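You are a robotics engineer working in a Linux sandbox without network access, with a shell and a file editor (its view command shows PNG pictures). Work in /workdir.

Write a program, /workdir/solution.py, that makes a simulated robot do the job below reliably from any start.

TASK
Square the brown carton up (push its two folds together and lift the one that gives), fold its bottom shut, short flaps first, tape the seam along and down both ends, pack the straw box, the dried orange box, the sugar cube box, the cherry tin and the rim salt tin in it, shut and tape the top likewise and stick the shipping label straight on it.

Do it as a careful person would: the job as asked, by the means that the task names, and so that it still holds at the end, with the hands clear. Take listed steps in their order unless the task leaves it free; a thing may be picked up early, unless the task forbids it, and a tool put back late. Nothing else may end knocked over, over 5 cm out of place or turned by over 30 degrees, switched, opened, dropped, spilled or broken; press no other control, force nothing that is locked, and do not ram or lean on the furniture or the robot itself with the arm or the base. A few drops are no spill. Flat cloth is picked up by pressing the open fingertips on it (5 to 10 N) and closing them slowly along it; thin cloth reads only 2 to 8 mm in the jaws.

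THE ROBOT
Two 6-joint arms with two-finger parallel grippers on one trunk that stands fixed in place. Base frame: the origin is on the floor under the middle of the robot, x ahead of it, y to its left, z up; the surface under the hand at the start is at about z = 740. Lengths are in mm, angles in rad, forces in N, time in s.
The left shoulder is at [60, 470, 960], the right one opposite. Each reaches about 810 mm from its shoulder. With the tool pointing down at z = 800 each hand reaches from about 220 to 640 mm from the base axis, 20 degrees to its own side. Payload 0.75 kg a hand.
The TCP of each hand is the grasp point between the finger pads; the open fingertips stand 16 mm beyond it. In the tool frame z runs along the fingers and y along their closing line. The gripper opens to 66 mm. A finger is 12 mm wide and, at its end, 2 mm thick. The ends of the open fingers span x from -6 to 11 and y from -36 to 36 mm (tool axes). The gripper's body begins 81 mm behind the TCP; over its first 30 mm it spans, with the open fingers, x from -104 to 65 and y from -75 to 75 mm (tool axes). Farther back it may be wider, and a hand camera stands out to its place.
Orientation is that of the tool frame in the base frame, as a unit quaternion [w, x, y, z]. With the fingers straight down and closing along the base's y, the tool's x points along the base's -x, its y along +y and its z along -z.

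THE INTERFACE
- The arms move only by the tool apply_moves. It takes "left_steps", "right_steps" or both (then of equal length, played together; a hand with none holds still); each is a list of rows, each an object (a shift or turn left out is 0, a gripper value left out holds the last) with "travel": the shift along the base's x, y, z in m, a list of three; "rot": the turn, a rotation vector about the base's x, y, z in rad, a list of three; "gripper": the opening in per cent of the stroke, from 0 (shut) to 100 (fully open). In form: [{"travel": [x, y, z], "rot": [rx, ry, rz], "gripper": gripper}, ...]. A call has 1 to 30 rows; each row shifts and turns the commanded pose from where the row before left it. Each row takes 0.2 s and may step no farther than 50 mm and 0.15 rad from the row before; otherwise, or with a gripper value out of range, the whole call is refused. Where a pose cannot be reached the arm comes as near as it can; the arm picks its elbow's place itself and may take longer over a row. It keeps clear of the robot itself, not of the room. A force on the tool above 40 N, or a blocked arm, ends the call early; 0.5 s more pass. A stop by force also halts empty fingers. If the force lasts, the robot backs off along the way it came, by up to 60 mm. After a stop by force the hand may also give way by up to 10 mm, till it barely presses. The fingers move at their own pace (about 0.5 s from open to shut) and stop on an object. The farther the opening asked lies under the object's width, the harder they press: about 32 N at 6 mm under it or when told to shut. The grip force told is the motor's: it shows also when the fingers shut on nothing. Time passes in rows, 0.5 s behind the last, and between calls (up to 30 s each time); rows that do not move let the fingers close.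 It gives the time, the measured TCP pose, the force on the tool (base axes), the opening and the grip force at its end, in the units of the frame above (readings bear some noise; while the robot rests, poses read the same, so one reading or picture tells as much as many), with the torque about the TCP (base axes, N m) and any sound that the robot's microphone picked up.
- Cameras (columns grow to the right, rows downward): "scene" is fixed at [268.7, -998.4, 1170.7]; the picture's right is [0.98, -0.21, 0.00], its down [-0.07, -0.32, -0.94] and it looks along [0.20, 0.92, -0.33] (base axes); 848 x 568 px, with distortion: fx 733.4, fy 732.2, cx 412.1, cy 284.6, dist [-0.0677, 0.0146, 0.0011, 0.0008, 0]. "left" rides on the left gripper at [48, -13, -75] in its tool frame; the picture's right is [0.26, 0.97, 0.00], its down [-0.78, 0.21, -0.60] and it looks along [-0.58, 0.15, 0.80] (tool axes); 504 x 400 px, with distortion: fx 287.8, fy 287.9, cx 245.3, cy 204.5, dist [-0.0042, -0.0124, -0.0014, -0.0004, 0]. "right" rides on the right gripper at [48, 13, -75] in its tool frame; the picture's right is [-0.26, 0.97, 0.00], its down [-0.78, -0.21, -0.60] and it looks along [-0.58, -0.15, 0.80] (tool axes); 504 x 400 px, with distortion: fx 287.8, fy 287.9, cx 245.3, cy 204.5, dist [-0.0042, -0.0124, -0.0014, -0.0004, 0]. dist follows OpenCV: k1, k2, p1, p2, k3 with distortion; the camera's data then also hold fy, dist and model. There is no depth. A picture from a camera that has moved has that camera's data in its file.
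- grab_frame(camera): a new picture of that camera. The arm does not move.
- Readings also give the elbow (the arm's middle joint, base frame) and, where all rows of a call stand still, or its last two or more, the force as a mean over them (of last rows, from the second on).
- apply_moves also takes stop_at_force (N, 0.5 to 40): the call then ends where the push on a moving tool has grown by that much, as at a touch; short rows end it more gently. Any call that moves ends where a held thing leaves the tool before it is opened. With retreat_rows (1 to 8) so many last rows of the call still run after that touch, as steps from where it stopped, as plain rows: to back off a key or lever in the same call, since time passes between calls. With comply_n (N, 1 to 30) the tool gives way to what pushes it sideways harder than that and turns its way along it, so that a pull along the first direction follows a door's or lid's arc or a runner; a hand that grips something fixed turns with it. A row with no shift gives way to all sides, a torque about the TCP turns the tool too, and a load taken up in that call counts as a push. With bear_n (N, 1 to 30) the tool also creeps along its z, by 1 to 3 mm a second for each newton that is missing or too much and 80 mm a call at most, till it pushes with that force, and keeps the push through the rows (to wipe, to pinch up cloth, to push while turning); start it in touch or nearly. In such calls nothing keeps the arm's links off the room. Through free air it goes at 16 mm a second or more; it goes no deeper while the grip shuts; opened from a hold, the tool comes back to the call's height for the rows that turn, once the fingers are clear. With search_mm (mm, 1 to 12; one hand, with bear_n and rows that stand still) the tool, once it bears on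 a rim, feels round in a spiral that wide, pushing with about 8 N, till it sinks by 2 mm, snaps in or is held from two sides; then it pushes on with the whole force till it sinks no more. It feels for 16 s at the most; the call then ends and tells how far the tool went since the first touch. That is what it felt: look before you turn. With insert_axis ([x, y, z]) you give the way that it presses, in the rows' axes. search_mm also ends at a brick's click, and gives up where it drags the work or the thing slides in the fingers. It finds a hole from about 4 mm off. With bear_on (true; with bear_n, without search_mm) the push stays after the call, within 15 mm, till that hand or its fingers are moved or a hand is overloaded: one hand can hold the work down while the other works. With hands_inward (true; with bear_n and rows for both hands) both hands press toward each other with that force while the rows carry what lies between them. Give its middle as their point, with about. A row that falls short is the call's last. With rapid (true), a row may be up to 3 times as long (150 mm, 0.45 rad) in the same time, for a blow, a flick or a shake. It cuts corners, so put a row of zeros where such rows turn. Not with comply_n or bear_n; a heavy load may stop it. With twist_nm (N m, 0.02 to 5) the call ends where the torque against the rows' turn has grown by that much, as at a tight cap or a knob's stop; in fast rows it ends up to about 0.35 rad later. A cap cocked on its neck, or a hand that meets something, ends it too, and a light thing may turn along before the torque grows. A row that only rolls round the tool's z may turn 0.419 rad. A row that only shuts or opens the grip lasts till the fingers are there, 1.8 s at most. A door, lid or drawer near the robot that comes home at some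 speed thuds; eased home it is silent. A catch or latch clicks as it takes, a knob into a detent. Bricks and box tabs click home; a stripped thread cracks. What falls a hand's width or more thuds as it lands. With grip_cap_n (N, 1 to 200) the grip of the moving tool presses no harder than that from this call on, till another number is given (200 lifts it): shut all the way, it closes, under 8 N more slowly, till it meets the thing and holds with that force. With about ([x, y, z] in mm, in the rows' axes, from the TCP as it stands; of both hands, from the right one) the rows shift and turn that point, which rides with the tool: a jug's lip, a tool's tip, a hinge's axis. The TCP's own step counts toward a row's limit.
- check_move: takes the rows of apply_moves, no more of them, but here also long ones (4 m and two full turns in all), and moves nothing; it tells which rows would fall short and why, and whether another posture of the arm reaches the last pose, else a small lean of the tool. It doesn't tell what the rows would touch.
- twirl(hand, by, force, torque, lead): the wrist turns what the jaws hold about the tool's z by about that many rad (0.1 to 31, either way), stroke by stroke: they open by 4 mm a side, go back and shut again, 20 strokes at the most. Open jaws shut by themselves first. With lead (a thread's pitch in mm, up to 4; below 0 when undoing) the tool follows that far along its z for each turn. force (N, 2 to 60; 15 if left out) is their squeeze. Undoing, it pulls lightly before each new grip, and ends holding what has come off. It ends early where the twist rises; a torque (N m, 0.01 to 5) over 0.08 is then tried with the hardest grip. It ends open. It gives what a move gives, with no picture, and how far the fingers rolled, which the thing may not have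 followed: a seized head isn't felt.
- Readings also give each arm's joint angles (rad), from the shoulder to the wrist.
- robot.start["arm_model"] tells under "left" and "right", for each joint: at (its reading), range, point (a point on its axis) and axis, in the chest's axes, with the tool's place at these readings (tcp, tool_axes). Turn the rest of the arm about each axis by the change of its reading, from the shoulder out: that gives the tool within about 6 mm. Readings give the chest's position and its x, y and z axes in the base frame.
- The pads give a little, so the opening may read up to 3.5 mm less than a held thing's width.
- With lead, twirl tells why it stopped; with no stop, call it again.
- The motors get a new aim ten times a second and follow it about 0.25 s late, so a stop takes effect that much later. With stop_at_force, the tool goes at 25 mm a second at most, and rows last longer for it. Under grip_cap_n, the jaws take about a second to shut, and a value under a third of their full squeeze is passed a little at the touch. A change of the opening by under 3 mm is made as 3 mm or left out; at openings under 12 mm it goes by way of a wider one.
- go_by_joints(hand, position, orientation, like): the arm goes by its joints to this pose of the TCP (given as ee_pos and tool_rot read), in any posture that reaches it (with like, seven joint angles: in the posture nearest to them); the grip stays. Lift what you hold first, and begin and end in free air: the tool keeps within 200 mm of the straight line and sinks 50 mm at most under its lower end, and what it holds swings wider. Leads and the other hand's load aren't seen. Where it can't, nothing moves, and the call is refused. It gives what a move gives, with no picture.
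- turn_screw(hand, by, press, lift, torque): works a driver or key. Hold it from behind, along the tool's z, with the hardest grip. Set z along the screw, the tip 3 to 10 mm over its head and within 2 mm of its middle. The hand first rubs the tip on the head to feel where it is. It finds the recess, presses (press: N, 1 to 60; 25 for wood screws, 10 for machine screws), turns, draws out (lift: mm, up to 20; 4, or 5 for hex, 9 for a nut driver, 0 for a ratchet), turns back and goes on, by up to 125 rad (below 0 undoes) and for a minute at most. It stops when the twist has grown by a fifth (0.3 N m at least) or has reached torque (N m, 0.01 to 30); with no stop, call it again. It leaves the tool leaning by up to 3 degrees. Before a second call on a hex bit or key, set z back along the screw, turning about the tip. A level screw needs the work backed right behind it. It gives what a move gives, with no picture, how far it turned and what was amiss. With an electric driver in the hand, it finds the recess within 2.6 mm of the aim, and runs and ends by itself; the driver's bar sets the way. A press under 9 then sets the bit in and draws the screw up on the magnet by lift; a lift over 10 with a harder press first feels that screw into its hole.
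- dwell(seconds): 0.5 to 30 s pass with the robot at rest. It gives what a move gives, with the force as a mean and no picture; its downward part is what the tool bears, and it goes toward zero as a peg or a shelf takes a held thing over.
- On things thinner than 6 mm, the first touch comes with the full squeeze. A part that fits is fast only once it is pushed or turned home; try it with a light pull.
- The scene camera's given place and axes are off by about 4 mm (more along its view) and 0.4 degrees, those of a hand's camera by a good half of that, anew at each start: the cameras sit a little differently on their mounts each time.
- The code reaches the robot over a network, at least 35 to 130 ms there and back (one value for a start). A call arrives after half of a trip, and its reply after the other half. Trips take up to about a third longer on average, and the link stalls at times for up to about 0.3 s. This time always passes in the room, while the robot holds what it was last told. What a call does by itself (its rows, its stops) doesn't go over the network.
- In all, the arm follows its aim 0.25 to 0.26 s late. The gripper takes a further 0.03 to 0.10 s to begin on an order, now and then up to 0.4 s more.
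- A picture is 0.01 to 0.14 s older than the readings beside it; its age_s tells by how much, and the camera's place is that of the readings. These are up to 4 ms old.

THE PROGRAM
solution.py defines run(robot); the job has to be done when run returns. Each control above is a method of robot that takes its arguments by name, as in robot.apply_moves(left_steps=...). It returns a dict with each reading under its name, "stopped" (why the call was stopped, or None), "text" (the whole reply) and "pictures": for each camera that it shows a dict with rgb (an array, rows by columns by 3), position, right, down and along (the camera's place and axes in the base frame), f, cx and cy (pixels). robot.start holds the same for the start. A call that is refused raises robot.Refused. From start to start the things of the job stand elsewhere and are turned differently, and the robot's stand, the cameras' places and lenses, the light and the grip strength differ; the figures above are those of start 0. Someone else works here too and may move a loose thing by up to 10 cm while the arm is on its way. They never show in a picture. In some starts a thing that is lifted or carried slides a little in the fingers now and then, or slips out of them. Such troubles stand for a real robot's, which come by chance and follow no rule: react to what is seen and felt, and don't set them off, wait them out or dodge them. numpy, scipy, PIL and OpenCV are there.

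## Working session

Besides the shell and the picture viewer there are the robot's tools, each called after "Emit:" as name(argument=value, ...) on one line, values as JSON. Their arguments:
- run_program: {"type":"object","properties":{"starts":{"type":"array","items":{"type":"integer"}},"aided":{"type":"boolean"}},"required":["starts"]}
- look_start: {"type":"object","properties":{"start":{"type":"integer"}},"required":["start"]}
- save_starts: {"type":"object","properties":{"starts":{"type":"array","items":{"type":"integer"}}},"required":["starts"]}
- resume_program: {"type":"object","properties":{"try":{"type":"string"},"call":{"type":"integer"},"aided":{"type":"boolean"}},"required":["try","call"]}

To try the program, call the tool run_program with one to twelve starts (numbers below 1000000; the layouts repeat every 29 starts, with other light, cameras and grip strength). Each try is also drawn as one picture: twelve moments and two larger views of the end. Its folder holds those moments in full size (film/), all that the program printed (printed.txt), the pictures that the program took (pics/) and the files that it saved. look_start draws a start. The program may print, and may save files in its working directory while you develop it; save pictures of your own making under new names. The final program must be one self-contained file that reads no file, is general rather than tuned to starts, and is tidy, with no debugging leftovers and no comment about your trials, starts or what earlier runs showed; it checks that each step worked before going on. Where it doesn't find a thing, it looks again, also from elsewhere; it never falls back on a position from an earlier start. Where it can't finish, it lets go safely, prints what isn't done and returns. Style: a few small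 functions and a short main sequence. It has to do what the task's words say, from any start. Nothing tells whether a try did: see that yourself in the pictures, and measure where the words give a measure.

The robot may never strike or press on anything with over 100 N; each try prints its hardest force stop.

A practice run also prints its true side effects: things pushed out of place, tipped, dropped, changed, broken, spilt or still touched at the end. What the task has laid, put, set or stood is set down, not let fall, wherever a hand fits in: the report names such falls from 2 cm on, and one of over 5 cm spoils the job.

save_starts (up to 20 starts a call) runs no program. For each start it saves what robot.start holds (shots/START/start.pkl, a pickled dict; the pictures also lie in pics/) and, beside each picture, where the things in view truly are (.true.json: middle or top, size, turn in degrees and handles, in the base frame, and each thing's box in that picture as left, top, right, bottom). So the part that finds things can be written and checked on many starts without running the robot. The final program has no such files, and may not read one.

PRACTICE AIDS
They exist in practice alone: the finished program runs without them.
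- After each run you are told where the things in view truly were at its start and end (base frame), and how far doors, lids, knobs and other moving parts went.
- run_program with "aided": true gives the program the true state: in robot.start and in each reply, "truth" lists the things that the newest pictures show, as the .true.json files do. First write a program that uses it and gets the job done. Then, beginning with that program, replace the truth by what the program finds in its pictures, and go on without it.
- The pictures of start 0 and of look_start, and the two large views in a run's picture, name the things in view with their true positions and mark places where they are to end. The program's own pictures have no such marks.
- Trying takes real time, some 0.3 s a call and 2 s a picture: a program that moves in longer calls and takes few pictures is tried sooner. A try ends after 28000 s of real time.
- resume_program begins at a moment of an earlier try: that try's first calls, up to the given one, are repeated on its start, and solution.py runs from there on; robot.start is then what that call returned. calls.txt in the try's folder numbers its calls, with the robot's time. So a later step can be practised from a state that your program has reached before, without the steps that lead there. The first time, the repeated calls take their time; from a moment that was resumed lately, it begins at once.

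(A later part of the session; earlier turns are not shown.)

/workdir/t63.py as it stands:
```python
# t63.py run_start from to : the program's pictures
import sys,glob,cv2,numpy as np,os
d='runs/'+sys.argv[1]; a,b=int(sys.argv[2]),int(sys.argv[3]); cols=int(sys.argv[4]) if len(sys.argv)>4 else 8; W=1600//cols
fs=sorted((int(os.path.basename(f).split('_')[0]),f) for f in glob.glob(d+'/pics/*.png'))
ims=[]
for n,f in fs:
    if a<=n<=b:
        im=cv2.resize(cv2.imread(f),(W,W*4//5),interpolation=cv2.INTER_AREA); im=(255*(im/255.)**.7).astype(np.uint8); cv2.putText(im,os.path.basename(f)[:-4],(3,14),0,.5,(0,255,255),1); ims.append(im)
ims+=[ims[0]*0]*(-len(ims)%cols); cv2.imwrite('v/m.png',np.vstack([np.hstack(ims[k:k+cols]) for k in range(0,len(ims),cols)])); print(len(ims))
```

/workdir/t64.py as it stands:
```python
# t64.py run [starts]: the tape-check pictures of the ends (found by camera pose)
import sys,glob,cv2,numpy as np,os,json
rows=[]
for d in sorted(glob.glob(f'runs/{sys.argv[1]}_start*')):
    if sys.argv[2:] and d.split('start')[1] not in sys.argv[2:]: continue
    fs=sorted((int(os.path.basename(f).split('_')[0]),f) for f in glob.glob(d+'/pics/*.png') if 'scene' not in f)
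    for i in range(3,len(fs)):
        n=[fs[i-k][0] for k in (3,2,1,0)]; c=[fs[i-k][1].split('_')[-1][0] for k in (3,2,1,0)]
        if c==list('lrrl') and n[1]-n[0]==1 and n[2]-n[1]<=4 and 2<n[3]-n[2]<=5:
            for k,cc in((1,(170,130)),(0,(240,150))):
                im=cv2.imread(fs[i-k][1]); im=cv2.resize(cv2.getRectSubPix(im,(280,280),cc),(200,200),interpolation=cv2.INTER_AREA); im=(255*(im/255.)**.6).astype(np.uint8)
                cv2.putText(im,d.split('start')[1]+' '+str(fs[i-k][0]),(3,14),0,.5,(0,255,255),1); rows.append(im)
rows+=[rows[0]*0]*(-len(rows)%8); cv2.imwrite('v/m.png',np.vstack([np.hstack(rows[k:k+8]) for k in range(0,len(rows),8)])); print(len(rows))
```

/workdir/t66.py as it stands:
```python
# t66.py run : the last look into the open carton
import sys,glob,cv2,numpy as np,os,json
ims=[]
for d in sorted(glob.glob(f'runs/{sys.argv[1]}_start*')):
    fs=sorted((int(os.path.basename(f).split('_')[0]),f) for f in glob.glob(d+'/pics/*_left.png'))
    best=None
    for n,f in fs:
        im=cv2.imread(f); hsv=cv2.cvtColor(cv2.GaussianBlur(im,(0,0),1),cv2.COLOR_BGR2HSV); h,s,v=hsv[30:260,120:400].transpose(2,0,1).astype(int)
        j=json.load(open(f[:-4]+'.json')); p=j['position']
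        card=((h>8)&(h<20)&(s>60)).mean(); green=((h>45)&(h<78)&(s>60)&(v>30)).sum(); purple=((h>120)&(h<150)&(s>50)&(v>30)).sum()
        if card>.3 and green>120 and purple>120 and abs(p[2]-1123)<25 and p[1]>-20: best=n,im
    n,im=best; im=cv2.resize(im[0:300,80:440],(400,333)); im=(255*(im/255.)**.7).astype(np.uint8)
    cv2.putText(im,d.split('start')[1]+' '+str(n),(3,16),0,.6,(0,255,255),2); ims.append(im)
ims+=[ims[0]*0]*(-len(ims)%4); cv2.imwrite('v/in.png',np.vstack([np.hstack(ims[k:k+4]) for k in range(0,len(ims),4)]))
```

Emit:
run_program(starts=[224,225,226,227,228,229,230,231,232,233,234,235])

```text
start 224: the program ran to its end; ended at 1233 s after 687 calls; force stops 0; side effects: none; picture: runs/116_start224/film.png
truly, at the start (base frame, mm): brown carton middle [404.0, 54.0, 742.0], turned -90.0 degrees; straw box middle [319.0, 462.0, 753.0], turned -79.0 degrees; brown carton inside top [360.0, 53.0, 828.0], turned -90.0 degrees; dried orange box middle [388.0, 313.0, 757.0], turned -78.0 degrees; sugar cube box middle [501.0, 246.0, 755.0], turned -27.0 degrees; cherry tin middle [443.0, 514.0, 760.0], turned 111.0 degrees; rim salt tin middle [536.0, 415.0, 754.0], turned 68.0 degrees; shipping label middle [502.0, -482.0, 815.0], turned -116.0 degrees; brown carton back bottom flap middle [311.0, -116.0, 752.0], turned to 0.0 degrees (shut 90.0, open 0.0); brown carton front bottom flap middle [310.0, 53.0, 742.0], turned to 0.0 degrees (shut 90.0, open 0.0); brown carton right bottom flap middle [315.0, -152.0, 745.0], turned to -0.0 degrees (shut 90.0, open 0.0); brown carton left bottom flap middle [314.0, 89.0, 749.0], turned to 0.0 degrees (shut 90.0, open 0.0); brown carton back wall middle [404.0, -116.0,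 752.0], turned to 178.0 degrees (shut 90.0, open 0.0); brown carton right wall middle [404.0, -152.0, 745.0], turned to 2.0 degrees (shut 90.0, open 0.0); brown carton left wall middle [404.0, 89.0, 749.0], turned to 2.0 degrees (shut 90.0, open 0.0); brown carton back top flap middle [498.0, -116.0, 752.0], turned to 0.0 degrees (shut 90.0, open 0.0)
truly, at the end (base frame, mm): brown carton middle [379.0, -133.0, 792.0], turned 154.0 degrees; shipping label middle [375.0, -80.0, 845.0], turned 64.0 degrees; label feeder middle [526.0, -493.0, 777.0], turned -116.0 degrees; grooved post middle [293.0, -715.0, 797.0], turned 0.0 degrees; red tape gun middle [520.0, -289.0, 769.0], turned -11.0 degrees; brown carton front top flap middle [398.0, -94.0, 843.0], turned to 90.2 degrees (shut 90.0, open 0.0); pink star pane middle [380.0, -760.0, 799.0], turned -90.0 degrees
truly, parts that move: brown carton back bottom flap turns from 90 (shut) to 0 (open) degrees: 0 at the start, 0 to 90.3 on the way, 90 at the end; brown carton front bottom flap turns from 90 (shut) to 0 (open) degrees: 0 at the start, -0.2 to 90.3 on the way, 90 at the end; brown carton right bottom flap turns from 90 (shut) to 0 (open) degrees: -0 at the start, -0 to 128.7 on the way, 89.7 at the end; brown carton left bottom flap turns from 90 (shut) to 0 (open) degrees: 0 at the start, 0 to 127.7 on the way, 89.7 at the end; brown carton back wall turns from 90 (shut) to 0 (open) degrees: 178 at the start, 45 to 178 on the way, 92.3 at the end; brown carton right wall turns from 90 (shut) to 0 (open) degrees: 2 at the start, 2 to 135 on the way, 87.7 at the end; brown carton left wall turns from 90 (shut) to 0 (open) degrees: 2 at the start, 2 to 135 on the way, 87.7 at the end; brown carton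 back top flap turns from 90 (shut) to 0 (open) degrees: 0 at the start, 0 to 90.3 on the way, 89.9 at the end
Trying again, as the dried orange box seems to have been moved.
The carton is packed, taped and labelled.

start 225: the program ran to its end; ended at 1244 s after 735 calls; force stops 0; side effects: none; picture: runs/116_start225/film.png
truly, at the start (base frame, mm): brown carton middle [384.0, 65.0, 742.0], turned -91.0 degrees; straw box middle [290.0, 330.0, 753.0], turned 101.0 degrees; brown carton inside top [339.0, 66.0, 828.0], turned -91.0 degrees; dried orange box middle [400.0, 282.0, 757.0], turned -82.0 degrees; sugar cube box middle [592.0, 18.0, 755.0], turned 6.0 degrees; cherry tin middle [464.0, 395.0, 760.0], turned -110.0 degrees; rim salt tin middle [341.0, 496.0, 754.0], turned -61.0 degrees; shipping label middle [553.0, -491.0, 815.0], turned -85.0 degrees; brown carton back wall middle [381.0, -105.0, 752.0], turned to 178.0 degrees (shut 90.0, open 0.0); brown carton back bottom flap middle [287.0, -103.0, 752.0], turned to 0.0 degrees (shut 90.0, open 0.0); brown carton right wall middle [380.0, -140.0, 745.0], turned to 2.0 degrees (shut 90.0, open 0.0); brown carton right bottom flap middle [290.0, -138.0, 745.0], turned to -0.0 degrees (shut 90.0, open 0.0); brown carton back top flap middle [474.0, -107.0, 752.0], turned to 0.0 degrees (shut 90.0, open 0.0); brown carton front bottom flap middle [290.0, 67.0, 742.0], turned to 0.0 degrees (shut 90.0, open 0.0); brown carton left wall middle [385.0, 100.0, 749.0], turned to 2.0 degrees (shut 90.0, open 0.0); brown carton right top flap middle [470.0, -142.0, 745.0], turned to -0.0 degrees (shut 90.0, open 0.0)
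truly, at the end (base frame, mm): brown carton middle [374.0, -152.0, 792.0], turned 153.0 degrees; shipping label middle [370.0, -97.0, 845.0], turned 63.0 degrees; grooved post middle [293.0, -715.0, 797.0], turned 0.0 degrees; red tape gun middle [472.0, -301.0, 769.0], turned 4.0 degrees; brown carton front top flap middle [394.0, -114.0, 843.0], turned to 90.1 degrees (shut 90.0, open 0.0); label feeder middle [579.0, -489.0, 777.0], turned -85.0 degrees; pink star pane middle [380.0, -760.0, 799.0], turned -90.0 degrees
truly, parts that move: brown carton back wall turns from 90 (shut) to 0 (open) degrees: 178 at the start, 45 to 178 on the way, 92.2 at the end; brown carton back bottom flap turns from 90 (shut) to 0 (open) degrees: 0 at the start, -0.1 to 90.3 on the way, 90 at the end; brown carton right wall turns from 90 (shut) to 0 (open) degrees: 2 at the start, 2 to 135 on the way, 87.8 at the end; brown carton right bottom flap turns from 90 (shut) to 0 (open) degrees: -0 at the start, -0 to 127.5 on the way, 89.7 at the end; brown carton back top flap turns from 90 (shut) to 0 (open) degrees: 0 at the start, -1.1 to 90.3 on the way, 89.9 at the end; brown carton front bottom flap turns from 90 (shut) to 0 (open) degrees: 0 at the start, -0.2 to 90.3 on the way, 90 at the end; brown carton left wall turns from 90 (shut) to 0 (open) degrees: 2 at the start, 2 to 135 on the way, 87.8 at the end; brown carton right top flap turns from 90 (shut) to 0 (open) degrees: -0 at the start, -0 to 128.5 on the way, 89.8 at the end
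The carton is packed, taped and labelled.

start 226: the program ran to its end; ended at 1264 s after 725 calls; force stops 0; side effects: none; picture: runs/116_start226/film.png
truly, at the start (base frame, mm): brown carton middle [419.0, 48.0, 742.0], turned -80.0 degrees; straw box middle [474.0, 445.0, 753.0], turned -177.0 degrees; brown carton inside top [375.0, 40.0, 828.0], turned -80.0 degrees; dried orange box middle [308.0, 374.0, 757.0], turned -112.0 degrees; sugar cube box middle [508.0, 307.0, 755.0], turned -135.0 degrees; cherry tin middle [602.0, 395.0, 760.0], turned 83.0 degrees; rim salt tin middle [401.0, 307.0, 754.0], turned 169.0 degrees; shipping label middle [407.0, -463.0, 815.0], turned -108.0 degrees; brown carton front bottom flap middle [327.0, 32.0, 742.0], turned to 0.0 degrees (shut 90.0, open 0.0); brown carton left bottom flap middle [325.0, 67.0, 749.0], turned to 0.0 degrees (shut 90.0, open 0.0); brown carton back bottom flap middle [355.0, -135.0, 752.0], turned to 0.0 degrees (shut 90.0, open 0.0); brown carton left wall middle [413.0, 83.0, 749.0], turned to 2.0 degrees (shut 90.0, open 0.0); brown carton right bottom flap middle [365.0, -169.0, 745.0], turned to -0.0 degrees (shut 90.0, open 0.0); brown carton back wall middle [448.0, -120.0, 752.0], turned to 178.0 degrees (shut 90.0, open 0.0); brown carton right wall middle [454.0, -154.0, 745.0], turned to 2.0 degrees (shut 90.0, open 0.0); brown carton left top flap middle [502.0, 98.0, 749.0], turned to 0.0 degrees (shut 90.0, open 0.0)
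truly, at the end (base frame, mm): brown carton middle [374.0, -156.0, 792.0], turned 152.0 degrees; shipping label middle [376.0, -105.0, 845.0], turned 62.0 degrees; label feeder middle [431.0, -471.0, 777.0], turned -108.0 degrees; grooved post middle [293.0, -715.0, 797.0], turned 0.0 degrees; brown carton front top flap middle [395.0, -118.0, 843.0], turned to 90.2 degrees (shut 90.0, open 0.0); red tape gun middle [504.0, -310.0, 769.0], turned -7.0 degrees; pink star pane middle [380.0, -760.0, 799.0], turned -90.0 degrees
truly, parts that move: brown carton front bottom flap turns from 90 (shut) to 0 (open) degrees: 0 at the start, -0.2 to 90.3 on the way, 90 at the end; brown carton left bottom flap turns from 90 (shut) to 0 (open) degrees: 0 at the start, 0 to 126 on the way, 89.7 at the end; brown carton back bottom flap turns from 90 (shut) to 0 (open) degrees: 0 at the start, -0.1 to 90.3 on the way, 90 at the end; brown carton left wall turns from 90 (shut) to 0 (open) degrees: 2 at the start, 2 to 135 on the way, 87.7 at the end; brown carton right bottom flap turns from 90 (shut) to 0 (open) degrees: -0 at the start, -0 to 130.7 on the way, 89.7 at the end; brown carton back wall turns from 90 (shut) to 0 (open) degrees: 178 at the start, 45 to 178 on the way, 92.3 at the end; brown carton right wall turns from 90 (shut) to 0 (open) degrees: 2 at the start, 2 to 135 on the way, 87.7 at the end; brown carton left top flap turns from 90 (shut) to 0 (open) degrees: 0 at the start, -1.5 to 131.4 on the way, 89.9 at the end
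Trying again, as the carton's folds did not give.
The carton is packed, taped and labelled.

start 227: the program ran to its end; ended at 1201 s after 716 calls; force stops 0; side effects: none; picture: runs/116_start227/film.png
truly, at the start (base frame, mm): brown carton middle [393.0, 115.0, 742.0], turned -87.0 degrees; straw box middle [299.0, 346.0, 753.0], turned 110.0 degrees; brown carton inside top [349.0, 113.0, 828.0], turned -87.0 degrees; dried orange box middle [445.0, 407.0, 757.0], turned 95.0 degrees; sugar cube box middle [438.0, 299.0, 755.0], turned 8.0 degrees; cherry tin middle [335.0, 516.0, 760.0], turned 77.0 degrees; rim salt tin middle [480.0, 502.0, 754.0], turned -155.0 degrees; shipping label middle [412.0, -461.0, 815.0], turned -61.0 degrees; brown carton back bottom flap middle [307.0, -59.0, 752.0], turned to 0.0 degrees (shut 90.0, open 0.0); brown carton back wall middle [401.0, -55.0, 752.0], turned to 178.0 degrees (shut 90.0, open 0.0); brown carton front bottom flap middle [299.0, 110.0, 742.0], turned to 0.0 degrees (shut 90.0, open 0.0); brown carton left bottom flap middle [302.0, 146.0, 749.0], turned to 0.0 degrees (shut 90.0, open 0.0); brown carton left wall middle [391.0, 150.0, 749.0], turned to 2.0 degrees (shut 90.0, open 0.0); brown carton left top flap middle [481.0, 154.0, 749.0], turned to 0.0 degrees (shut 90.0, open 0.0); brown carton back top flap middle [494.0, -51.0, 752.0], turned to 0.0 degrees (shut 90.0, open 0.0); brown carton front top flap middle [487.0, 119.0, 742.0], turned to 0.0 degrees (shut 90.0, open 0.0)
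truly, at the end (base frame, mm): brown carton middle [376.0, -119.0, 792.0], turned 157.0 degrees; shipping label middle [391.0, -72.0, 845.0], turned 66.0 degrees; label feeder middle [434.0, -449.0, 777.0], turned -61.0 degrees; grooved post middle [293.0, -665.0, 797.0], turned 0.0 degrees; pink star pane middle [380.0, -710.0, 799.0], turned -90.0 degrees; mirror pane middle [425.0, -710.0, 799.0], turned -90.0 degrees; red tape gun middle [437.0, -249.0, 769.0], turned 9.0 degrees; grooved post middle [295.0, -753.0, 797.0], turned -90.0 degrees; blue star pane middle [470.0, -710.0, 799.0], turned -90.0 degrees
truly, parts that move: brown carton back bottom flap turns from 90 (shut) to 0 (open) degrees: 0 at the start, -0.1 to 90.3 on the way, 90 at the end; brown carton back wall turns from 90 (shut) to 0 (open) degrees: 178 at the start, 45 to 178 on the way, 92.3 at the end; brown carton front bottom flap turns from 90 (shut) to 0 (open) degrees: 0 at the start, 0 to 90.3 on the way, 90 at the end; brown carton left bottom flap turns from 90 (shut) to 0 (open) degrees: 0 at the start, 0 to 127.3 on the way, 89.7 at the end; brown carton left wall turns from 90 (shut) to 0 (open) degrees: 2 at the start, 2 to 135 on the way, 87.7 at the end; brown carton left top flap turns from 90 (shut) to 0 (open) degrees: 0 at the start, -2.1 to 129.9 on the way, 89.9 at the end; brown carton back top flap turns from 90 (shut) to 0 (open) degrees: 0 at the start, -0.7 to 90.3 on the way, 90 at the end; brown carton front top flap turns from 90 (shut) to 0 (open) degrees: 0 at the start, -1.1 to 90.3 on the way, 90.1 at the end
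Trying again, as the dried orange box seems to have been moved.
Trying again, as the dried orange box seems to have been moved.
Trying again, as the dried orange box seems to have been moved.
The carton is packed, taped and labelled.

start 228: the program ran to its end; ended at 1208 s after 680 calls; force stops 0; side effects: none; picture: runs/116_start228/film.png
truly, at the start (base frame, mm): brown carton middle [413.0, 125.0, 742.0], turned -75.0 degrees; straw box middle [312.0, 435.0, 753.0], turned -122.0 degrees; brown carton inside top [370.0, 113.0, 828.0], turned -75.0 degrees; dried orange box middle [461.0, 357.0, 757.0], turned -136.0 degrees; sugar cube box middle [615.0, 323.0, 755.0], turned -10.0 degrees; cherry tin middle [451.0, 519.0, 760.0], turned -59.0 degrees; rim salt tin middle [593.0, 458.0, 754.0], turned 82.0 degrees; shipping label middle [557.0, -450.0, 815.0], turned -81.0 degrees; brown carton back bottom flap middle [366.0, -63.0, 752.0], turned to 0.0 degrees (shut 90.0, open 0.0); brown carton front bottom flap middle [322.0, 101.0, 742.0], turned to 0.0 degrees (shut 90.0, open 0.0); brown carton left bottom flap middle [317.0, 136.0, 749.0], turned to 0.0 degrees (shut 90.0, open 0.0); brown carton right bottom flap middle [379.0, -96.0, 745.0], turned to -0.0 degrees (shut 90.0, open 0.0); brown carton back wall middle [456.0, -39.0, 752.0], turned to 178.0 degrees (shut 90.0, open 0.0); brown carton left wall middle [404.0, 159.0, 749.0], turned to 2.0 degrees (shut 90.0, open 0.0); brown carton right wall middle [466.0, -73.0, 745.0], turned to 2.0 degrees (shut 90.0, open 0.0); brown carton back top flap middle [547.0, -15.0, 752.0], turned to 0.0 degrees (shut 90.0, open 0.0)
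truly, at the end (base frame, mm): brown carton middle [390.0, -118.0, 792.0], turned 157.0 degrees; shipping label middle [384.0, -67.0, 845.0], turned 67.0 degrees; grooved post middle [293.0, -665.0, 797.0], turned 0.0 degrees; pink star pane middle [380.0, -710.0, 799.0], turned -90.0 degrees; mirror pane middle [425.0, -710.0, 799.0], turned -90.0 degrees; label feeder middle [583.0, -446.0, 777.0], turned -81.0 degrees; grooved post middle [295.0, -753.0, 797.0], turned -90.0 degrees; blue star pane middle [470.0, -710.0, 799.0], turned -90.0 degrees
truly, parts that move: brown carton back bottom flap turns from 90 (shut) to 0 (open) degrees: 0 at the start, -0.1 to 90.3 on the way, 90 at the end; brown carton front bottom flap turns from 90 (shut) to 0 (open) degrees: 0 at the start, -0.9 to 90.3 on the way, 90 at the end; brown carton left bottom flap turns from 90 (shut) to 0 (open) degrees: 0 at the start, 0 to 124.4 on the way, 89.7 at the end; brown carton right bottom flap turns from 90 (shut) to 0 (open) degrees: -0 at the start, -0 to 129.4 on the way, 89.7 at the end; brown carton back wall turns from 90 (shut) to 0 (open) degrees: 178 at the start, 45 to 178 on the way, 92.3 at the end; brown carton left wall turns from 90 (shut) to 0 (open) degrees: 2 at the start, 2 to 135 on the way, 87.7 at the end; brown carton right wall turns from 90 (shut) to 0 (open) degrees: 2 at the start, 2 to 135 on the way, 87.7 at the end; brown carton back top flap turns from 90 (shut) to 0 (open) degrees: 0 at the start, -0.1 to 90.3 on the way, 89.9 at the end
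The carton is packed, taped and labelled.

start 229: the program ran to its end; ended at 1179 s after 679 calls; force stops 0; side effects: none; picture: runs/116_start229/film.png
truly, at the start (base frame, mm): brown carton middle [405.0, 15.0, 742.0], turned -104.0 degrees; straw box middle [358.0, 253.0, 753.0], turned 58.0 degrees; brown carton inside top [361.0, 26.0, 828.0], turned -104.0 degrees; dried orange box middle [547.0, 423.0, 757.0], turned 72.0 degrees; sugar cube box middle [471.0, 248.0, 755.0], turned 136.0 degrees; cherry tin middle [355.0, 371.0, 760.0], turned 2.0 degrees; rim salt tin middle [643.0, 206.0, 754.0], turned 165.0 degrees; shipping label middle [538.0, -546.0, 815.0], turned -57.0 degrees; brown carton back bottom flap middle [272.0, -127.0, 752.0], turned to 0.0 degrees (shut 90.0, open 0.0); brown carton back wall middle [363.0, -150.0, 752.0], turned to 178.0 degrees (shut 90.0, open 0.0); brown carton front bottom flap middle [314.0, 38.0, 742.0], turned to 0.0 degrees (shut 90.0, open 0.0); brown carton left bottom flap middle [326.0, 71.0, 749.0], turned to 0.0 degrees (shut 90.0, open 0.0); brown carton right wall middle [354.0, -184.0, 745.0], turned to 2.0 degrees (shut 90.0, open 0.0); brown carton left wall middle [413.0, 49.0, 749.0], turned to 2.0 degrees (shut 90.0, open 0.0); brown carton back top flap middle [454.0, -173.0, 752.0], turned to 0.0 degrees (shut 90.0, open 0.0); brown carton front top flap middle [495.0, -8.0, 742.0], turned to 0.0 degrees (shut 90.0, open 0.0)
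truly, at the end (base frame, mm): brown carton middle [370.0, -144.0, 792.0], turned 149.0 degrees; shipping label middle [372.0, -88.0, 845.0], turned 58.0 degrees; red tape gun middle [508.0, -337.0, 769.0], turned -4.0 degrees; label feeder middle [560.0, -532.0, 777.0], turned -57.0 degrees; brown carton front top flap middle [392.0, -107.0, 843.0], turned to 90.2 degrees (shut 90.0, open 0.0); grooved post middle [293.0, -765.0, 797.0], turned 0.0 degrees
truly, parts that move: brown carton back bottom flap turns from 90 (shut) to 0 (open) degrees: 0 at the start, 0 to 90.3 on the way, 90 at the end; brown carton back wall turns from 90 (shut) to 0 (open) degrees: 178 at the start, 45 to 178 on the way, 92.2 at the end; brown carton front bottom flap turns from 90 (shut) to 0 (open) degrees: 0 at the start, -0.4 to 90.3 on the way, 90 at the end; brown carton left bottom flap turns from 90 (shut) to 0 (open) degrees: 0 at the start, 0 to 126 on the way, 89.7 at the end; brown carton right wall turns from 90 (shut) to 0 (open) degrees: 2 at the start, 2 to 135 on the way, 87.8 at the end; brown carton left wall turns from 90 (shut) to 0 (open) degrees: 2 at the start, 2 to 135 on the way, 87.8 at the end; brown carton back top flap turns from 90 (shut) to 0 (open) degrees: 0 at the start, -0.6 to 90.3 on the way, 90 at the end; brown carton front top flap turns from 90 (shut) to 0 (open) degrees: 0 at the start, -0.5 to 90.3 on the way, 90.2 at the end
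Trying again, as the sugar cube box seems to have been moved.
The carton is packed, taped and labelled.

start 230: the program ran to its end; ended at 1461 s after 891 calls; force stops 0; side effects: none; picture: runs/116_start230/film.png
truly, at the start (base frame, mm): brown carton middle [425.0, 85.0, 742.0], turned -90.0 degrees; straw box middle [311.0, 427.0, 753.0], turned -56.0 degrees; brown carton inside top [380.0, 85.0, 828.0], turned -90.0 degrees; dried orange box middle [594.0, 313.0, 757.0], turned 64.0 degrees; sugar cube box middle [599.0, 57.0, 755.0], turned 78.0 degrees; cherry tin middle [308.0, 265.0, 760.0], turned 136.0 degrees; rim salt tin middle [459.0, 450.0, 754.0], turned -50.0 degrees; shipping label middle [515.0, -455.0, 815.0], turned -90.0 degrees; brown carton back bottom flap middle [331.0, -85.0, 752.0], turned to 0.0 degrees (shut 90.0, open 0.0); brown carton front bottom flap middle [331.0, 85.0, 742.0], turned to 0.0 degrees (shut 90.0, open 0.0); brown carton back wall middle [425.0, -85.0, 752.0], turned to 178.0 degrees (shut 90.0, open 0.0); brown carton left bottom flap middle [335.0, 120.0, 749.0], turned to 0.0 degrees (shut 90.0, open 0.0); brown carton left wall middle [425.0, 120.0, 749.0], turned to 2.0 degrees (shut 90.0, open 0.0); brown carton back top flap middle [519.0, -85.0, 752.0], turned to 0.0 degrees (shut 90.0, open 0.0); brown carton left top flap middle [515.0, 120.0, 749.0], turned to 0.0 degrees (shut 90.0, open 0.0); brown carton front top flap middle [519.0, 85.0, 742.0], turned to 0.0 degrees (shut 90.0, open 0.0)
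truly, at the end (base frame, mm): brown carton middle [362.0, -143.0, 792.0], turned 147.0 degrees; shipping label middle [365.0, -89.0, 845.0], turned 56.0 degrees; grooved post middle [293.0, -715.0, 797.0], turned 0.0 degrees; label feeder middle [541.0, -455.0, 777.0], turned -90.0 degrees; red tape gun middle [478.0, -313.0, 769.0], turned 6.0 degrees; brown carton front top flap middle [386.0, -106.0, 843.0], turned to 90.2 degrees (shut 90.0, open 0.0); pink star pane middle [380.0, -760.0, 799.0], turned -90.0 degrees
truly, parts that move: brown carton back bottom flap turns from 90 (shut) to 0 (open) degrees: 0 at the start, -0.1 to 90.3 on the way, 90 at the end; brown carton front bottom flap turns from 90 (shut) to 0 (open) degrees: 0 at the start, -0.3 to 90.3 on the way, 90 at the end; brown carton back wall turns from 90 (shut) to 0 (open) degrees: 178 at the start, 45 to 178 on the way, 92.3 at the end; brown carton left bottom flap turns from 90 (shut) to 0 (open) degrees: 0 at the start, 0 to 127.3 on the way, 89.7 at the end; brown carton left wall turns from 90 (shut) to 0 (open) degrees: 2 at the start, 2 to 135 on the way, 87.7 at the end; brown carton back top flap turns from 90 (shut) to 0 (open) degrees: 0 at the start, -1.1 to 90.3 on the way, 89.9 at the end; brown carton left top flap turns from 90 (shut) to 0 (open) degrees: 0 at the start, -1.8 to 129.3 on the way, 89.9 at the end; brown carton front top flap turns from 90 (shut) to 0 (open) degrees: 0 at the start, -0.3 to 90.3 on the way, 90.2 at the end
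Trying again, as the sugar cube box is still in the way.
Trying again, as the tape does not cover the seam and both ends.
The carton is packed, taped and labelled.

start 231: the program ran to its end; ended at 1220 s after 695 calls; force stops 1, the hardest at 40 N; side effects: none; picture: runs/116_start231/film.png
truly, at the start (base frame, mm): brown carton middle [375.0, 70.0, 742.0], turned -83.0 degrees; straw box middle [310.0, 404.0, 753.0], turned -107.0 degrees; brown carton inside top [331.0, 65.0, 828.0], turned -83.0 degrees; dried orange box middle [596.0, 450.0, 757.0], turned -164.0 degrees; sugar cube box middle [529.0, 263.0, 755.0], turned -141.0 degrees; cherry tin middle [415.0, 267.0, 760.0], turned 74.0 degrees; rim salt tin middle [483.0, 357.0, 754.0], turned 39.0 degrees; shipping label middle [496.0, -475.0, 815.0], turned -118.0 degrees; brown carton front bottom flap middle [282.0, 59.0, 742.0], turned to 0.0 degrees (shut 90.0, open 0.0); brown carton back bottom flap middle [303.0, -110.0, 752.0], turned to 0.0 degrees (shut 90.0, open 0.0); brown carton left bottom flap middle [281.0, 94.0, 749.0], turned to 0.0 degrees (shut 90.0, open 0.0); brown carton back wall middle [396.0, -98.0, 752.0], turned to 178.0 degrees (shut 90.0, open 0.0); brown carton left wall middle [371.0, 105.0, 749.0], turned to 2.0 degrees (shut 90.0, open 0.0); brown carton front top flap middle [468.0, 82.0, 742.0], turned to 0.0 degrees (shut 90.0, open 0.0); brown carton left top flap middle [460.0, 116.0, 749.0], turned to 0.0 degrees (shut 90.0, open 0.0); brown carton back top flap middle [489.0, -87.0, 752.0], turned to 0.0 degrees (shut 90.0, open 0.0)
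truly, at the end (base frame, mm): brown carton middle [367.0, -139.0, 792.0], turned 151.0 degrees; shipping label middle [369.0, -87.0, 845.0], turned 61.0 degrees; label feeder middle [519.0, -487.0, 777.0], turned -118.0 degrees; red tape gun middle [419.0, -276.0, 769.0], turned -1.0 degrees; grooved post middle [293.0, -715.0, 797.0], turned 0.0 degrees; brown carton front top flap middle [388.0, -101.0, 843.0], turned to 90.2 degrees (shut 90.0, open 0.0); pink star pane middle [380.0, -760.0, 799.0], turned -90.0 degrees
truly, parts that move: brown carton front bottom flap turns from 90 (shut) to 0 (open) degrees: 0 at the start, -0.3 to 90.3 on the way, 90 at the end; brown carton back bottom flap turns from 90 (shut) to 0 (open) degrees: 0 at the start, 0 to 90.3 on the way, 90 at the end; brown carton left bottom flap turns from 90 (shut) to 0 (open) degrees: 0 at the start, 0 to 127.1 on the way, 89.7 at the end; brown carton back wall turns from 90 (shut) to 0 (open) degrees: 178 at the start, 45 to 178 on the way, 92.3 at the end; brown carton left wall turns from 90 (shut) to 0 (open) degrees: 2 at the start, 2 to 135 on the way, 87.7 at the end; brown carton front top flap turns from 90 (shut) to 0 (open) degrees: 0 at the start, -0.7 to 90.3 on the way, 90.2 at the end; brown carton left top flap turns from 90 (shut) to 0 (open) degrees: 0 at the start, -1.7 to 130.4 on the way, 89.9 at the end; brown carton back top flap turns from 90 (shut) to 0 (open) degrees: 0 at the start, -0.4 to 90.3 on the way, 89.9 at the end
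Trying again, as a move was cut short (stopped in row 6 (left hand): the force on the tool passed its limit at 40 N (the readings are from after the stop); the commanded pose is now the measured one).
The carton is packed, taped and labelled.

start 232: the program ran to its end; ended at 319 s after 199 calls; force stops 0; side effects: none; picture: runs/116_start232/film.png
truly, at the start (base frame, mm): brown carton middle [475.0, 35.0, 742.0], turned -90.0 degrees; straw box middle [310.0, 156.0, 753.0], turned -89.0 degrees; brown carton inside top [430.0, 35.0, 828.0], turned -90.0 degrees; dried orange box middle [402.0, 339.0, 757.0], turned -90.0 degrees; sugar cube box middle [507.0, 465.0, 755.0], turned -127.0 degrees; cherry tin middle [587.0, 300.0, 760.0], turned 159.0 degrees; rim salt tin middle [646.0, 207.0, 754.0], turned -94.0 degrees; shipping label middle [565.0, -505.0, 815.0], turned -90.0 degrees; brown carton back bottom flap middle [381.0, -135.0, 752.0], turned to 0.0 degrees (shut 90.0, open 0.0); brown carton front bottom flap middle [381.0, 35.0, 742.0], turned to 0.0 degrees (shut 90.0, open 0.0); brown carton left bottom flap middle [385.0, 70.0, 749.0], turned to 0.0 degrees (shut 90.0, open 0.0); brown carton back wall middle [475.0, -135.0, 752.0], turned to 178.0 degrees (shut 90.0, open 0.0); brown carton left wall middle [475.0, 70.0, 749.0], turned to 2.0 degrees (shut 90.0, open 0.0); brown carton left top flap middle [565.0, 70.0, 749.0], turned to 0.0 degrees (shut 90.0, open 0.0); brown carton back top flap middle [569.0, -135.0, 752.0], turned to 0.0 degrees (shut 90.0, open 0.0); brown carton front top flap middle [569.0, 35.0, 742.0], turned to 0.0 degrees (shut 90.0, open 0.0)
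truly, at the end (base frame, mm): brown carton middle [475.0, 35.0, 742.0], turned -90.0 degrees; straw box middle [470.0, 302.0, 753.0], turned -89.0 degrees; brown carton inside top [430.0, 35.0, 828.0], turned -90.0 degrees; dried orange box middle [402.0, 339.0, 757.0], turned -90.0 degrees; sugar cube box middle [507.0, 465.0, 755.0], turned -127.0 degrees; cherry tin middle [587.0, 300.0, 760.0], turned 159.0 degrees; rim salt tin middle [722.0, 182.0, 754.0], turned -95.0 degrees; shipping label middle [565.0, -505.0, 815.0], turned -90.0 degrees; red tape gun middle [514.0, -363.0, 769.0], turned 5.0 degrees
truly, parts that move: brown carton back bottom flap turns from 90 (shut) to 0 (open) degrees: 0 at the start, 0 to 0 on the way, 0 at the end; brown carton front bottom flap turns from 90 (shut) to 0 (open) degrees: 0 at the start, 0 to 0 on the way, 0 at the end; brown carton left bottom flap turns from 90 (shut) to 0 (open) degrees: 0 at the start, 0 to 0 on the way, 0 at the end; brown carton back wall turns from 90 (shut) to 0 (open) degrees: 178 at the start, 178 to 178 on the way, 178 at the end; brown carton left wall turns from 90 (shut) to 0 (open) degrees: 2 at the start, 2 to 2 on the way, 2 at the end; brown carton left top flap turns from 90 (shut) to 0 (open) degrees: 0 at the start, 0 to 0 on the way, 0 at the end; brown carton back top flap turns from 90 (shut) to 0 (open) degrees: 0 at the start, 0 to 0 on the way, 0 at the end; brown carton front top flap turns from 90 (shut) to 0 (open) degrees: 0 at the start, 0 to 0 on the way, 0 at the end
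Trying again, as the rim salt tin seems to have been moved.
Trying again, as the left arm cannot reach [728. 186. 765.].
Trying again, as there is no room for the rim salt tin.
Trying again, as the left arm cannot reach [726. 182. 765.].
Trying again, as the left arm cannot reach [726. 182. 765.].
Stopped, as the left arm cannot reach [727. 182. 765.]. Not done: clearing the carton's way; squaring the carton up; shutting and taping the bottom; turning the carton upright; packing the five things; shutting and taping the top; sticking the label on.

start 233: the program ran to its end; ended at 1358 s after 783 calls; force stops 0; side effects: none; picture: runs/116_start233/film.png
truly, at the start (base frame, mm): brown carton middle [451.0, 125.0, 742.0], turned -85.0 degrees; straw box middle [344.0, 435.0, 753.0], turned 115.0 degrees; brown carton inside top [406.0, 122.0, 828.0], turned -85.0 degrees; dried orange box middle [456.0, 326.0, 757.0], turned -49.0 degrees; sugar cube box middle [693.0, 246.0, 755.0], turned -20.0 degrees; cherry tin middle [456.0, 544.0, 760.0], turned -50.0 degrees; rim salt tin middle [583.0, 333.0, 754.0], turned 156.0 degrees; shipping label middle [454.0, -432.0, 815.0], turned -88.0 degrees; brown carton back bottom flap middle [371.0, -51.0, 752.0], turned to 0.0 degrees (shut 90.0, open 0.0); brown carton right bottom flap middle [377.0, -86.0, 745.0], turned to -0.0 degrees (shut 90.0, open 0.0); brown carton back wall middle [464.0, -44.0, 752.0], turned to 178.0 degrees (shut 90.0, open 0.0); brown carton right wall middle [467.0, -79.0, 745.0], turned to 2.0 degrees (shut 90.0, open 0.0); brown carton front bottom flap middle [357.0, 118.0, 742.0], turned to 0.0 degrees (shut 90.0, open 0.0); brown carton left bottom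 flap middle [358.0, 153.0, 749.0], turned to 0.0 degrees (shut 90.0, open 0.0); brown carton back top flap middle [558.0, -36.0, 752.0], turned to 0.0 degrees (shut 90.0, open 0.0); brown carton left wall middle [448.0, 160.0, 749.0], turned to 2.0 degrees (shut 90.0, open 0.0)
truly, at the end (base frame, mm): brown carton middle [360.0, -91.0, 792.0], turned 151.0 degrees; shipping label middle [360.0, -38.0, 845.0], turned 60.0 degrees; label feeder middle [480.0, -432.0, 777.0], turned -88.0 degrees; grooved post middle [343.0, -665.0, 797.0], turned 0.0 degrees; pink star pane middle [430.0, -710.0, 799.0], turned -90.0 degrees; grooved post middle [345.0, -753.0, 797.0], turned -90.0 degrees; mirror pane middle [475.0, -710.0, 799.0], turned -90.0 degrees; light bar middle [262.0, -715.0, 748.0], turned -90.0 degrees
truly, parts that move: brown carton back bottom flap turns from 90 (shut) to 0 (open) degrees: 0 at the start, 0 to 90.3 on the way, 90 at the end; brown carton right bottom flap turns from 90 (shut) to 0 (open) degrees: -0 at the start, -0 to 129.4 on the way, 89.7 at the end; brown carton back wall turns from 90 (shut) to 0 (open) degrees: 178 at the start, 45 to 178 on the way, 90.9 at the end; brown carton right wall turns from 90 (shut) to 0 (open) degrees: 2 at the start, 2 to 135 on the way, 89.1 at the end; brown carton front bottom flap turns from 90 (shut) to 0 (open) degrees: 0 at the start, -0.7 to 90.3 on the way, 90 at the end; brown carton left bottom flap turns from 90 (shut) to 0 (open) degrees: 0 at the start, 0 to 127.2 on the way, 89.7 at the end; brown carton back top flap turns from 90 (shut) to 0 (open) degrees: 0 at the start, -0.7 to 90.4 on the way, 89.9 at the end; brown carton left wall turns from 90 (shut) to 0 (open) degrees: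 2 at the start, 2 to 135 on the way, 89.1 at the end
Trying again, as the sugar cube box seems to have been moved.
Trying again, as the rim salt tin seems to have been moved.
Trying again, as the rim salt tin seems to have been moved.
Trying again, as the rim salt tin seems to have been moved.
The carton is packed, taped and labelled.

start 234: the program ran to its end; ended at 1443 s after 839 calls; force stops 0; side effects: none; picture: runs/116_start234/film.png
truly, at the start (base frame, mm): brown carton middle [475.0, 85.0, 742.0], turned -90.0 degrees; straw box middle [340.0, 437.0, 753.0], turned 76.0 degrees; brown carton inside top [430.0, 85.0, 828.0], turned -90.0 degrees; dried orange box middle [640.0, 332.0, 757.0], turned -175.0 degrees; sugar cube box middle [659.0, 132.0, 755.0], turned 43.0 degrees; cherry tin middle [532.0, 462.0, 760.0], turned 172.0 degrees; rim salt tin middle [610.0, 467.0, 754.0], turned -16.0 degrees; shipping label middle [565.0, -455.0, 815.0], turned -90.0 degrees; brown carton back bottom flap middle [381.0, -85.0, 752.0], turned to 0.0 degrees (shut 90.0, open 0.0); brown carton right bottom flap middle [385.0, -120.0, 745.0], turned to -0.0 degrees (shut 90.0, open 0.0); brown carton front bottom flap middle [381.0, 85.0, 742.0], turned to 0.0 degrees (shut 90.0, open 0.0); brown carton left bottom flap middle [385.0, 120.0, 749.0], turned to 0.0 degrees (shut 90.0, open 0.0); brown carton back wall middle [475.0, -85.0, 752.0], turned to 178.0 degrees (shut 90.0, open 0.0); brown carton left wall middle [475.0, 120.0, 749.0], turned to 2.0 degrees (shut 90.0, open 0.0); brown carton back top flap middle [569.0, -85.0, 752.0], turned to 0.0 degrees (shut 90.0, open 0.0); brown carton front top flap middle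 [569.0, 85.0, 742.0], turned to 0.0 degrees (shut 90.0, open 0.0)
truly, at the end (base frame, mm): brown carton middle [374.0, -146.0, 792.0], turned 149.0 degrees; shipping label middle [378.0, -92.0, 845.0], turned 59.0 degrees; grooved post middle [343.0, -715.0, 797.0], turned 0.0 degrees; brown carton front top flap middle [396.0, -109.0, 843.0], turned to 90.1 degrees (shut 90.0, open 0.0); red tape gun middle [514.0, -312.0, 769.0], turned 5.0 degrees; label feeder middle [591.0, -455.0, 777.0], turned -90.0 degrees
truly, parts that move: brown carton back bottom flap turns from 90 (shut) to 0 (open) degrees: 0 at the start, -0.1 to 90.3 on the way, 90 at the end; brown carton right bottom flap turns from 90 (shut) to 0 (open) degrees: -0 at the start, -0 to 131.3 on the way, 89.7 at the end; brown carton front bottom flap turns from 90 (shut) to 0 (open) degrees: 0 at the start, -0.3 to 90.3 on the way, 90 at the end; brown carton left bottom flap turns from 90 (shut) to 0 (open) degrees: 0 at the start, 0 to 126.3 on the way, 89.7 at the end; brown carton back wall turns from 90 (shut) to 0 (open) degrees: 178 at the start, 45 to 178 on the way, 92.3 at the end; brown carton left wall turns from 90 (shut) to 0 (open) degrees: 2 at the start, 2 to 135 on the way, 87.7 at the end; brown carton back top flap turns from 90 (shut) to 0 (open) degrees: 0 at the start, 0 to 90.3 on the way, 89.9 at the end; brown carton front top flap turns from 90 (shut) to 0 (open) degrees: 0 at the start, -0.7 to 90.3 on the way, 90.1 at the end
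Trying again, as the tape does not cover the seam and both ends.
The carton is packed, taped and labelled.

start 235: the program ran to its end; ended at 1214 s after 727 calls; force stops 0; side effects: none; picture: runs/116_start235/film.png
truly, at the start (base frame, mm): brown carton middle [425.0, 85.0, 742.0], turned -90.0 degrees; straw box middle [356.0, 480.0, 753.0], turned 177.0 degrees; brown carton inside top [380.0, 85.0, 828.0], turned -90.0 degrees; dried orange box middle [383.0, 326.0, 757.0], turned -34.0 degrees; sugar cube box middle [570.0, 290.0, 755.0], turned 75.0 degrees; cherry tin middle [487.0, 289.0, 760.0], turned -89.0 degrees; rim salt tin middle [592.0, 386.0, 754.0], turned 149.0 degrees; shipping label middle [515.0, -455.0, 815.0], turned -90.0 degrees; brown carton back bottom flap middle [331.0, -85.0, 752.0], turned to 0.0 degrees (shut 90.0, open 0.0); brown carton back wall middle [425.0, -85.0, 752.0], turned to 178.0 degrees (shut 90.0, open 0.0); brown carton front bottom flap middle [331.0, 85.0, 742.0], turned to 0.0 degrees (shut 90.0, open 0.0); brown carton back top flap middle [519.0, -85.0, 752.0], turned to 0.0 degrees (shut 90.0, open 0.0); brown carton left bottom flap middle [335.0, 120.0, 749.0], turned to 0.0 degrees (shut 90.0, open 0.0); brown carton left wall middle [425.0, 120.0, 749.0], turned to 2.0 degrees (shut 90.0, open 0.0); brown carton front top flap middle [519.0, 85.0, 742.0], turned to 0.0 degrees (shut 90.0, open 0.0); brown carton left top flap middle [515.0, 120.0, 749.0], turned to 0.0 degrees (shut 90.0, open 0.0)
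truly, at the end (base frame, mm): brown carton middle [365.0, -149.0, 792.0], turned 148.0 degrees; shipping label middle [366.0, -97.0, 845.0], turned 58.0 degrees; grooved post middle [293.0, -715.0, 797.0], turned 0.0 degrees; red tape gun middle [463.0, -315.0, 769.0], turned 5.0 degrees; label feeder middle [541.0, -455.0, 777.0], turned -90.0 degrees; brown carton front top flap middle [388.0, -113.0, 843.0], turned to 90.1 degrees (shut 90.0, open 0.0); pink star pane middle [380.0, -760.0, 799.0], turned -90.0 degrees
truly, parts that move: brown carton back bottom flap turns from 90 (shut) to 0 (open) degrees: 0 at the start, 0 to 90.3 on the way, 90 at the end; brown carton back wall turns from 90 (shut) to 0 (open) degrees: 178 at the start, 45 to 178 on the way, 92.2 at the end; brown carton front bottom flap turns from 90 (shut) to 0 (open) degrees: 0 at the start, -0.5 to 90.3 on the way, 90 at the end; brown carton back top flap turns from 90 (shut) to 0 (open) degrees: 0 at the start, 0 to 90.3 on the way, 89.9 at the end; brown carton left bottom flap turns from 90 (shut) to 0 (open) degrees: 0 at the start, 0 to 123.7 on the way, 89.7 at the end; brown carton left wall turns from 90 (shut) to 0 (open) degrees: 2 at the start, 2 to 135 on the way, 87.8 at the end; brown carton front top flap turns from 90 (shut) to 0 (open) degrees: 0 at the start, -0.8 to 90.3 on the way, 90.1 at the end; brown carton left top flap turns from 90 (shut) to 0 (open) degrees: 0 at the start, -0.9 to 130 on the way, 89.8 at the end
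The carton is packed, taped and labelled.
```

```bash
cd /workdir; sed -n '/^def stretch/,/^def look_at/p' see.py | head -90; cat t15.py; python3 t63.py 116_start232 100 260 8
```

```text
def stretch(arm, tool):
    return np.linalg.norm(apply(tool, -Z * HAND) - arm.shoulder)


def ease(arm, poses):
    """How far (rad, or dm of reach) the arm stays from its limits on the way through these poses."""
    margin, last = 1, None
    for tool in poses:
        found = [q for q in arm.solutions(tool, 0) if q[4] > 0]
        if not found or last is not None and np.abs(found[0] - last).max() > 2:
            return -1
        last = found[0]
        margin = min(margin, (605 - stretch(arm, tool)) / 100, last[4] - 0.1,
                     *(last - arm.offset - LOW), *(HIGH - last + arm.offset))
    return margin


def easiest(arm, ways, enough=0.3):
    """The first of these lists of poses that the arm follows with ease, or else the easiest."""
    return max(ways, key=lambda poses: min(enough, ease(arm, poses)))


def higher(arm, tool, height, reach=592):
    """So much higher, and nearer to the shoulder where the arm would not reach."""
    out = apply(tool, -Z * HAND) + Z * height - arm.shoulder
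    excess = np.linalg.norm(out[:2]) - np.sqrt(max(reach ** 2 - out[2] ** 2, 0))
    return shifted(tool, Z * height - unit(out * (1, 1, 0)) * max(excess, 0))


def lattice(low, high, spacing=25):
    axes = [np.linspace(a, b, int(np.ceil((b - a) / spacing)) + 1) for a, b in zip(low, high)]
    return np.stack(np.meshgrid(*axes), -1).reshape(-1, 3)


PLATFORM = pose((32, 0, 683)), (348, 1600, 348)      # that the arms stand on, and the margin that the robot keeps
HAND_BODY = np.vstack([lattice((-22, -75, -105), (22, 75, -78), 27), lattice((45, -30, -97), (65, 30, -75), 30),
                       lattice((-104, -22, -135), (-60, 22, -97), 22), lattice((-30, -30, -225), (30, 30, -105), 60)])
FINGER = np.array([(x, y, z) for z, xs, thick in ((16, (-1.2, 8.6), 2), (5, (-4, 11), 7), (-6, (-7, 13), 12),
                                                  (-28, (-17, 20), 17), (-50, (-27, 27), 20))
                   for x in xs for y in (0, thick)])


def hand_at(tool, opening):
    finger = FINGER + Y * opening / 2
    return apply(tool, np.vstack([HAND_BODY, finger, finger * (1, -1, 1)]))


def clearance(points, solids):
    """The least distance from the points to the boxes, each a pose and a size; below 0 inside one."""
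    least = 1000
    for centre, size in solids:
        beyond = np.abs(apply(inverse(centre), points)) - np.divide(size, 2)
        least = min(least, (np.linalg.norm(np.maximum(beyond, 0), axis=-1) + np.minimum(beyond.max(-1), 0)).min())
    return least
from fake import *
import job,see
from job import *
def stub(g):
    def find(s,views,t=0): s.dbg=0,0,0; s.pose=on_table(*s.pose[:2,3],bearing(s.pose[:3,0]),s.floor); return True
    Thing.find=find
    Fake.look=lambda s,arm=None:None
    def item(s,it,tag,arm=None,grip=None):
        s.tag=it.name[:3]+'-'+tag
        if tag=='seen': s.O.pop(it.name,0); s.cur=it
        
    Fake.item=item; Fake.where=Fake.tp=lambda *a:0; Fake.lab=lambda s,t:setattr(s,'tag','lab-'+t); Fake.heard=property(lambda s:'rip'*9,lambda s,v:0); job.has_gun=lambda rig:True; Fake.dbg=0
    Fake.gun=lambda s,t:(setattr(s,'tag','gun-'+t),s.skip.update(('roll','handle','nose')) if t!='let go' else s.skip.clear())
    def mark(s,n): s.tag='after-'+n
    Fake.mark=mark
    Fake.width=lambda s,arm:22 if not hasattr(s,'cur') or s.cur.name=='tape gun' else s.cur.size[1]
    def loc(rig,guess,upper=(0,0,0,0),arms=None,squares=(90,)):
        arms=arms or rig.arms; t=rig.tag; rig.tag='locate'
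        for back,aside in((60,230),(130,120))[:3-len(arms)]:
            rig.swing({arm: aim_camera(arm, guess[:3, 3], [(-back - more, (aside + more) * arm.side, 330) for more in (0, 50, 100)]) for arm in arms})
        rig.tag='after-locate-'+t
        return guess,squares[0],upper
    import see
    def lat(rig,e,p,d):
        rig.swing({rig.left: aim_camera(rig.left, e[:3, 3], [(-130,110,230) + vec(-0.6, 1, 0) * more for more in (0, 40, 80)])}); return e
    def ins(rig,carton,item):
        target = apply(carton, (item.slot[0], 0, 0)); back = unit((rig.left.shoulder - target) * (1, 1, 0))
        rig.swing({rig.left: aim_camera(rig.left, target, [back * by + Z * 330 for by in range(40, 200, 30)])}); return True
    def bs(rig,carton):
        rig.tag='bare'; look_down(rig,rig.arms,carton)
        for arm in rig.right,rig.left:
            offsets = [turn(Z, -aslant) @ carton[:3, 0] * arm.side * 230 + Z * 200 for aslant in (50, 57, 64, 71)]
            rig.swing({arm: aim_camera(arm, apply(carton, (arm.side*123.6,0,ON_BOTTOM-21)), offsets, (0, 90))}); park(rig,arm)
        return 0,0,0
    job.stayed=lambda *a:True; job.bare_stretches=bs; job.label_at=lat; job.shows_inside=ins; job.persist=lambda n,step,rec:step(0)
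    import steps; job.locate=loc; steps.gun_in_hand=job.gun_in_hand=lambda rig:pose((-52,-16,-4),turn(Y,-47)@turn(X,180))
def whole(g):
    stub(g); b=Bench.__new__(Bench); b.items,b.gun,b.label,b.flat=things_of(g.i); b.plan(g); b.gun_home=b.gun.pose
    make_room(g,b); erect(g,b); close_end(g,b); turn_upright(g,b)
    fill(g,b); close_end(g,b); g.O['box']=(b.carton,(247,177,105)); g.skip.add('label'); stick_label(g,b)
def one(i):
    import io,contextlib
    with contextlib.redirect_stdout(io.StringIO()): return check(whole,[i],6,True)
if __name__=='__main__':
    import multiprocessing as mp; B={}
    for b in mp.Pool(2).map(one,[int(a) for a in sys.argv[1:]] or range(29),1):
        for k,v in b.items(): B.setdefault(k,[]).extend(v)
    for k,v in B.items():
        if 'carton' not in k and 'handle/take' not in k and 'arms/fold_long' not in k: print('  ',k,' '.join(v[:12]),f'(+{len(v)-12})' if len(v)>12 else '')
24
```

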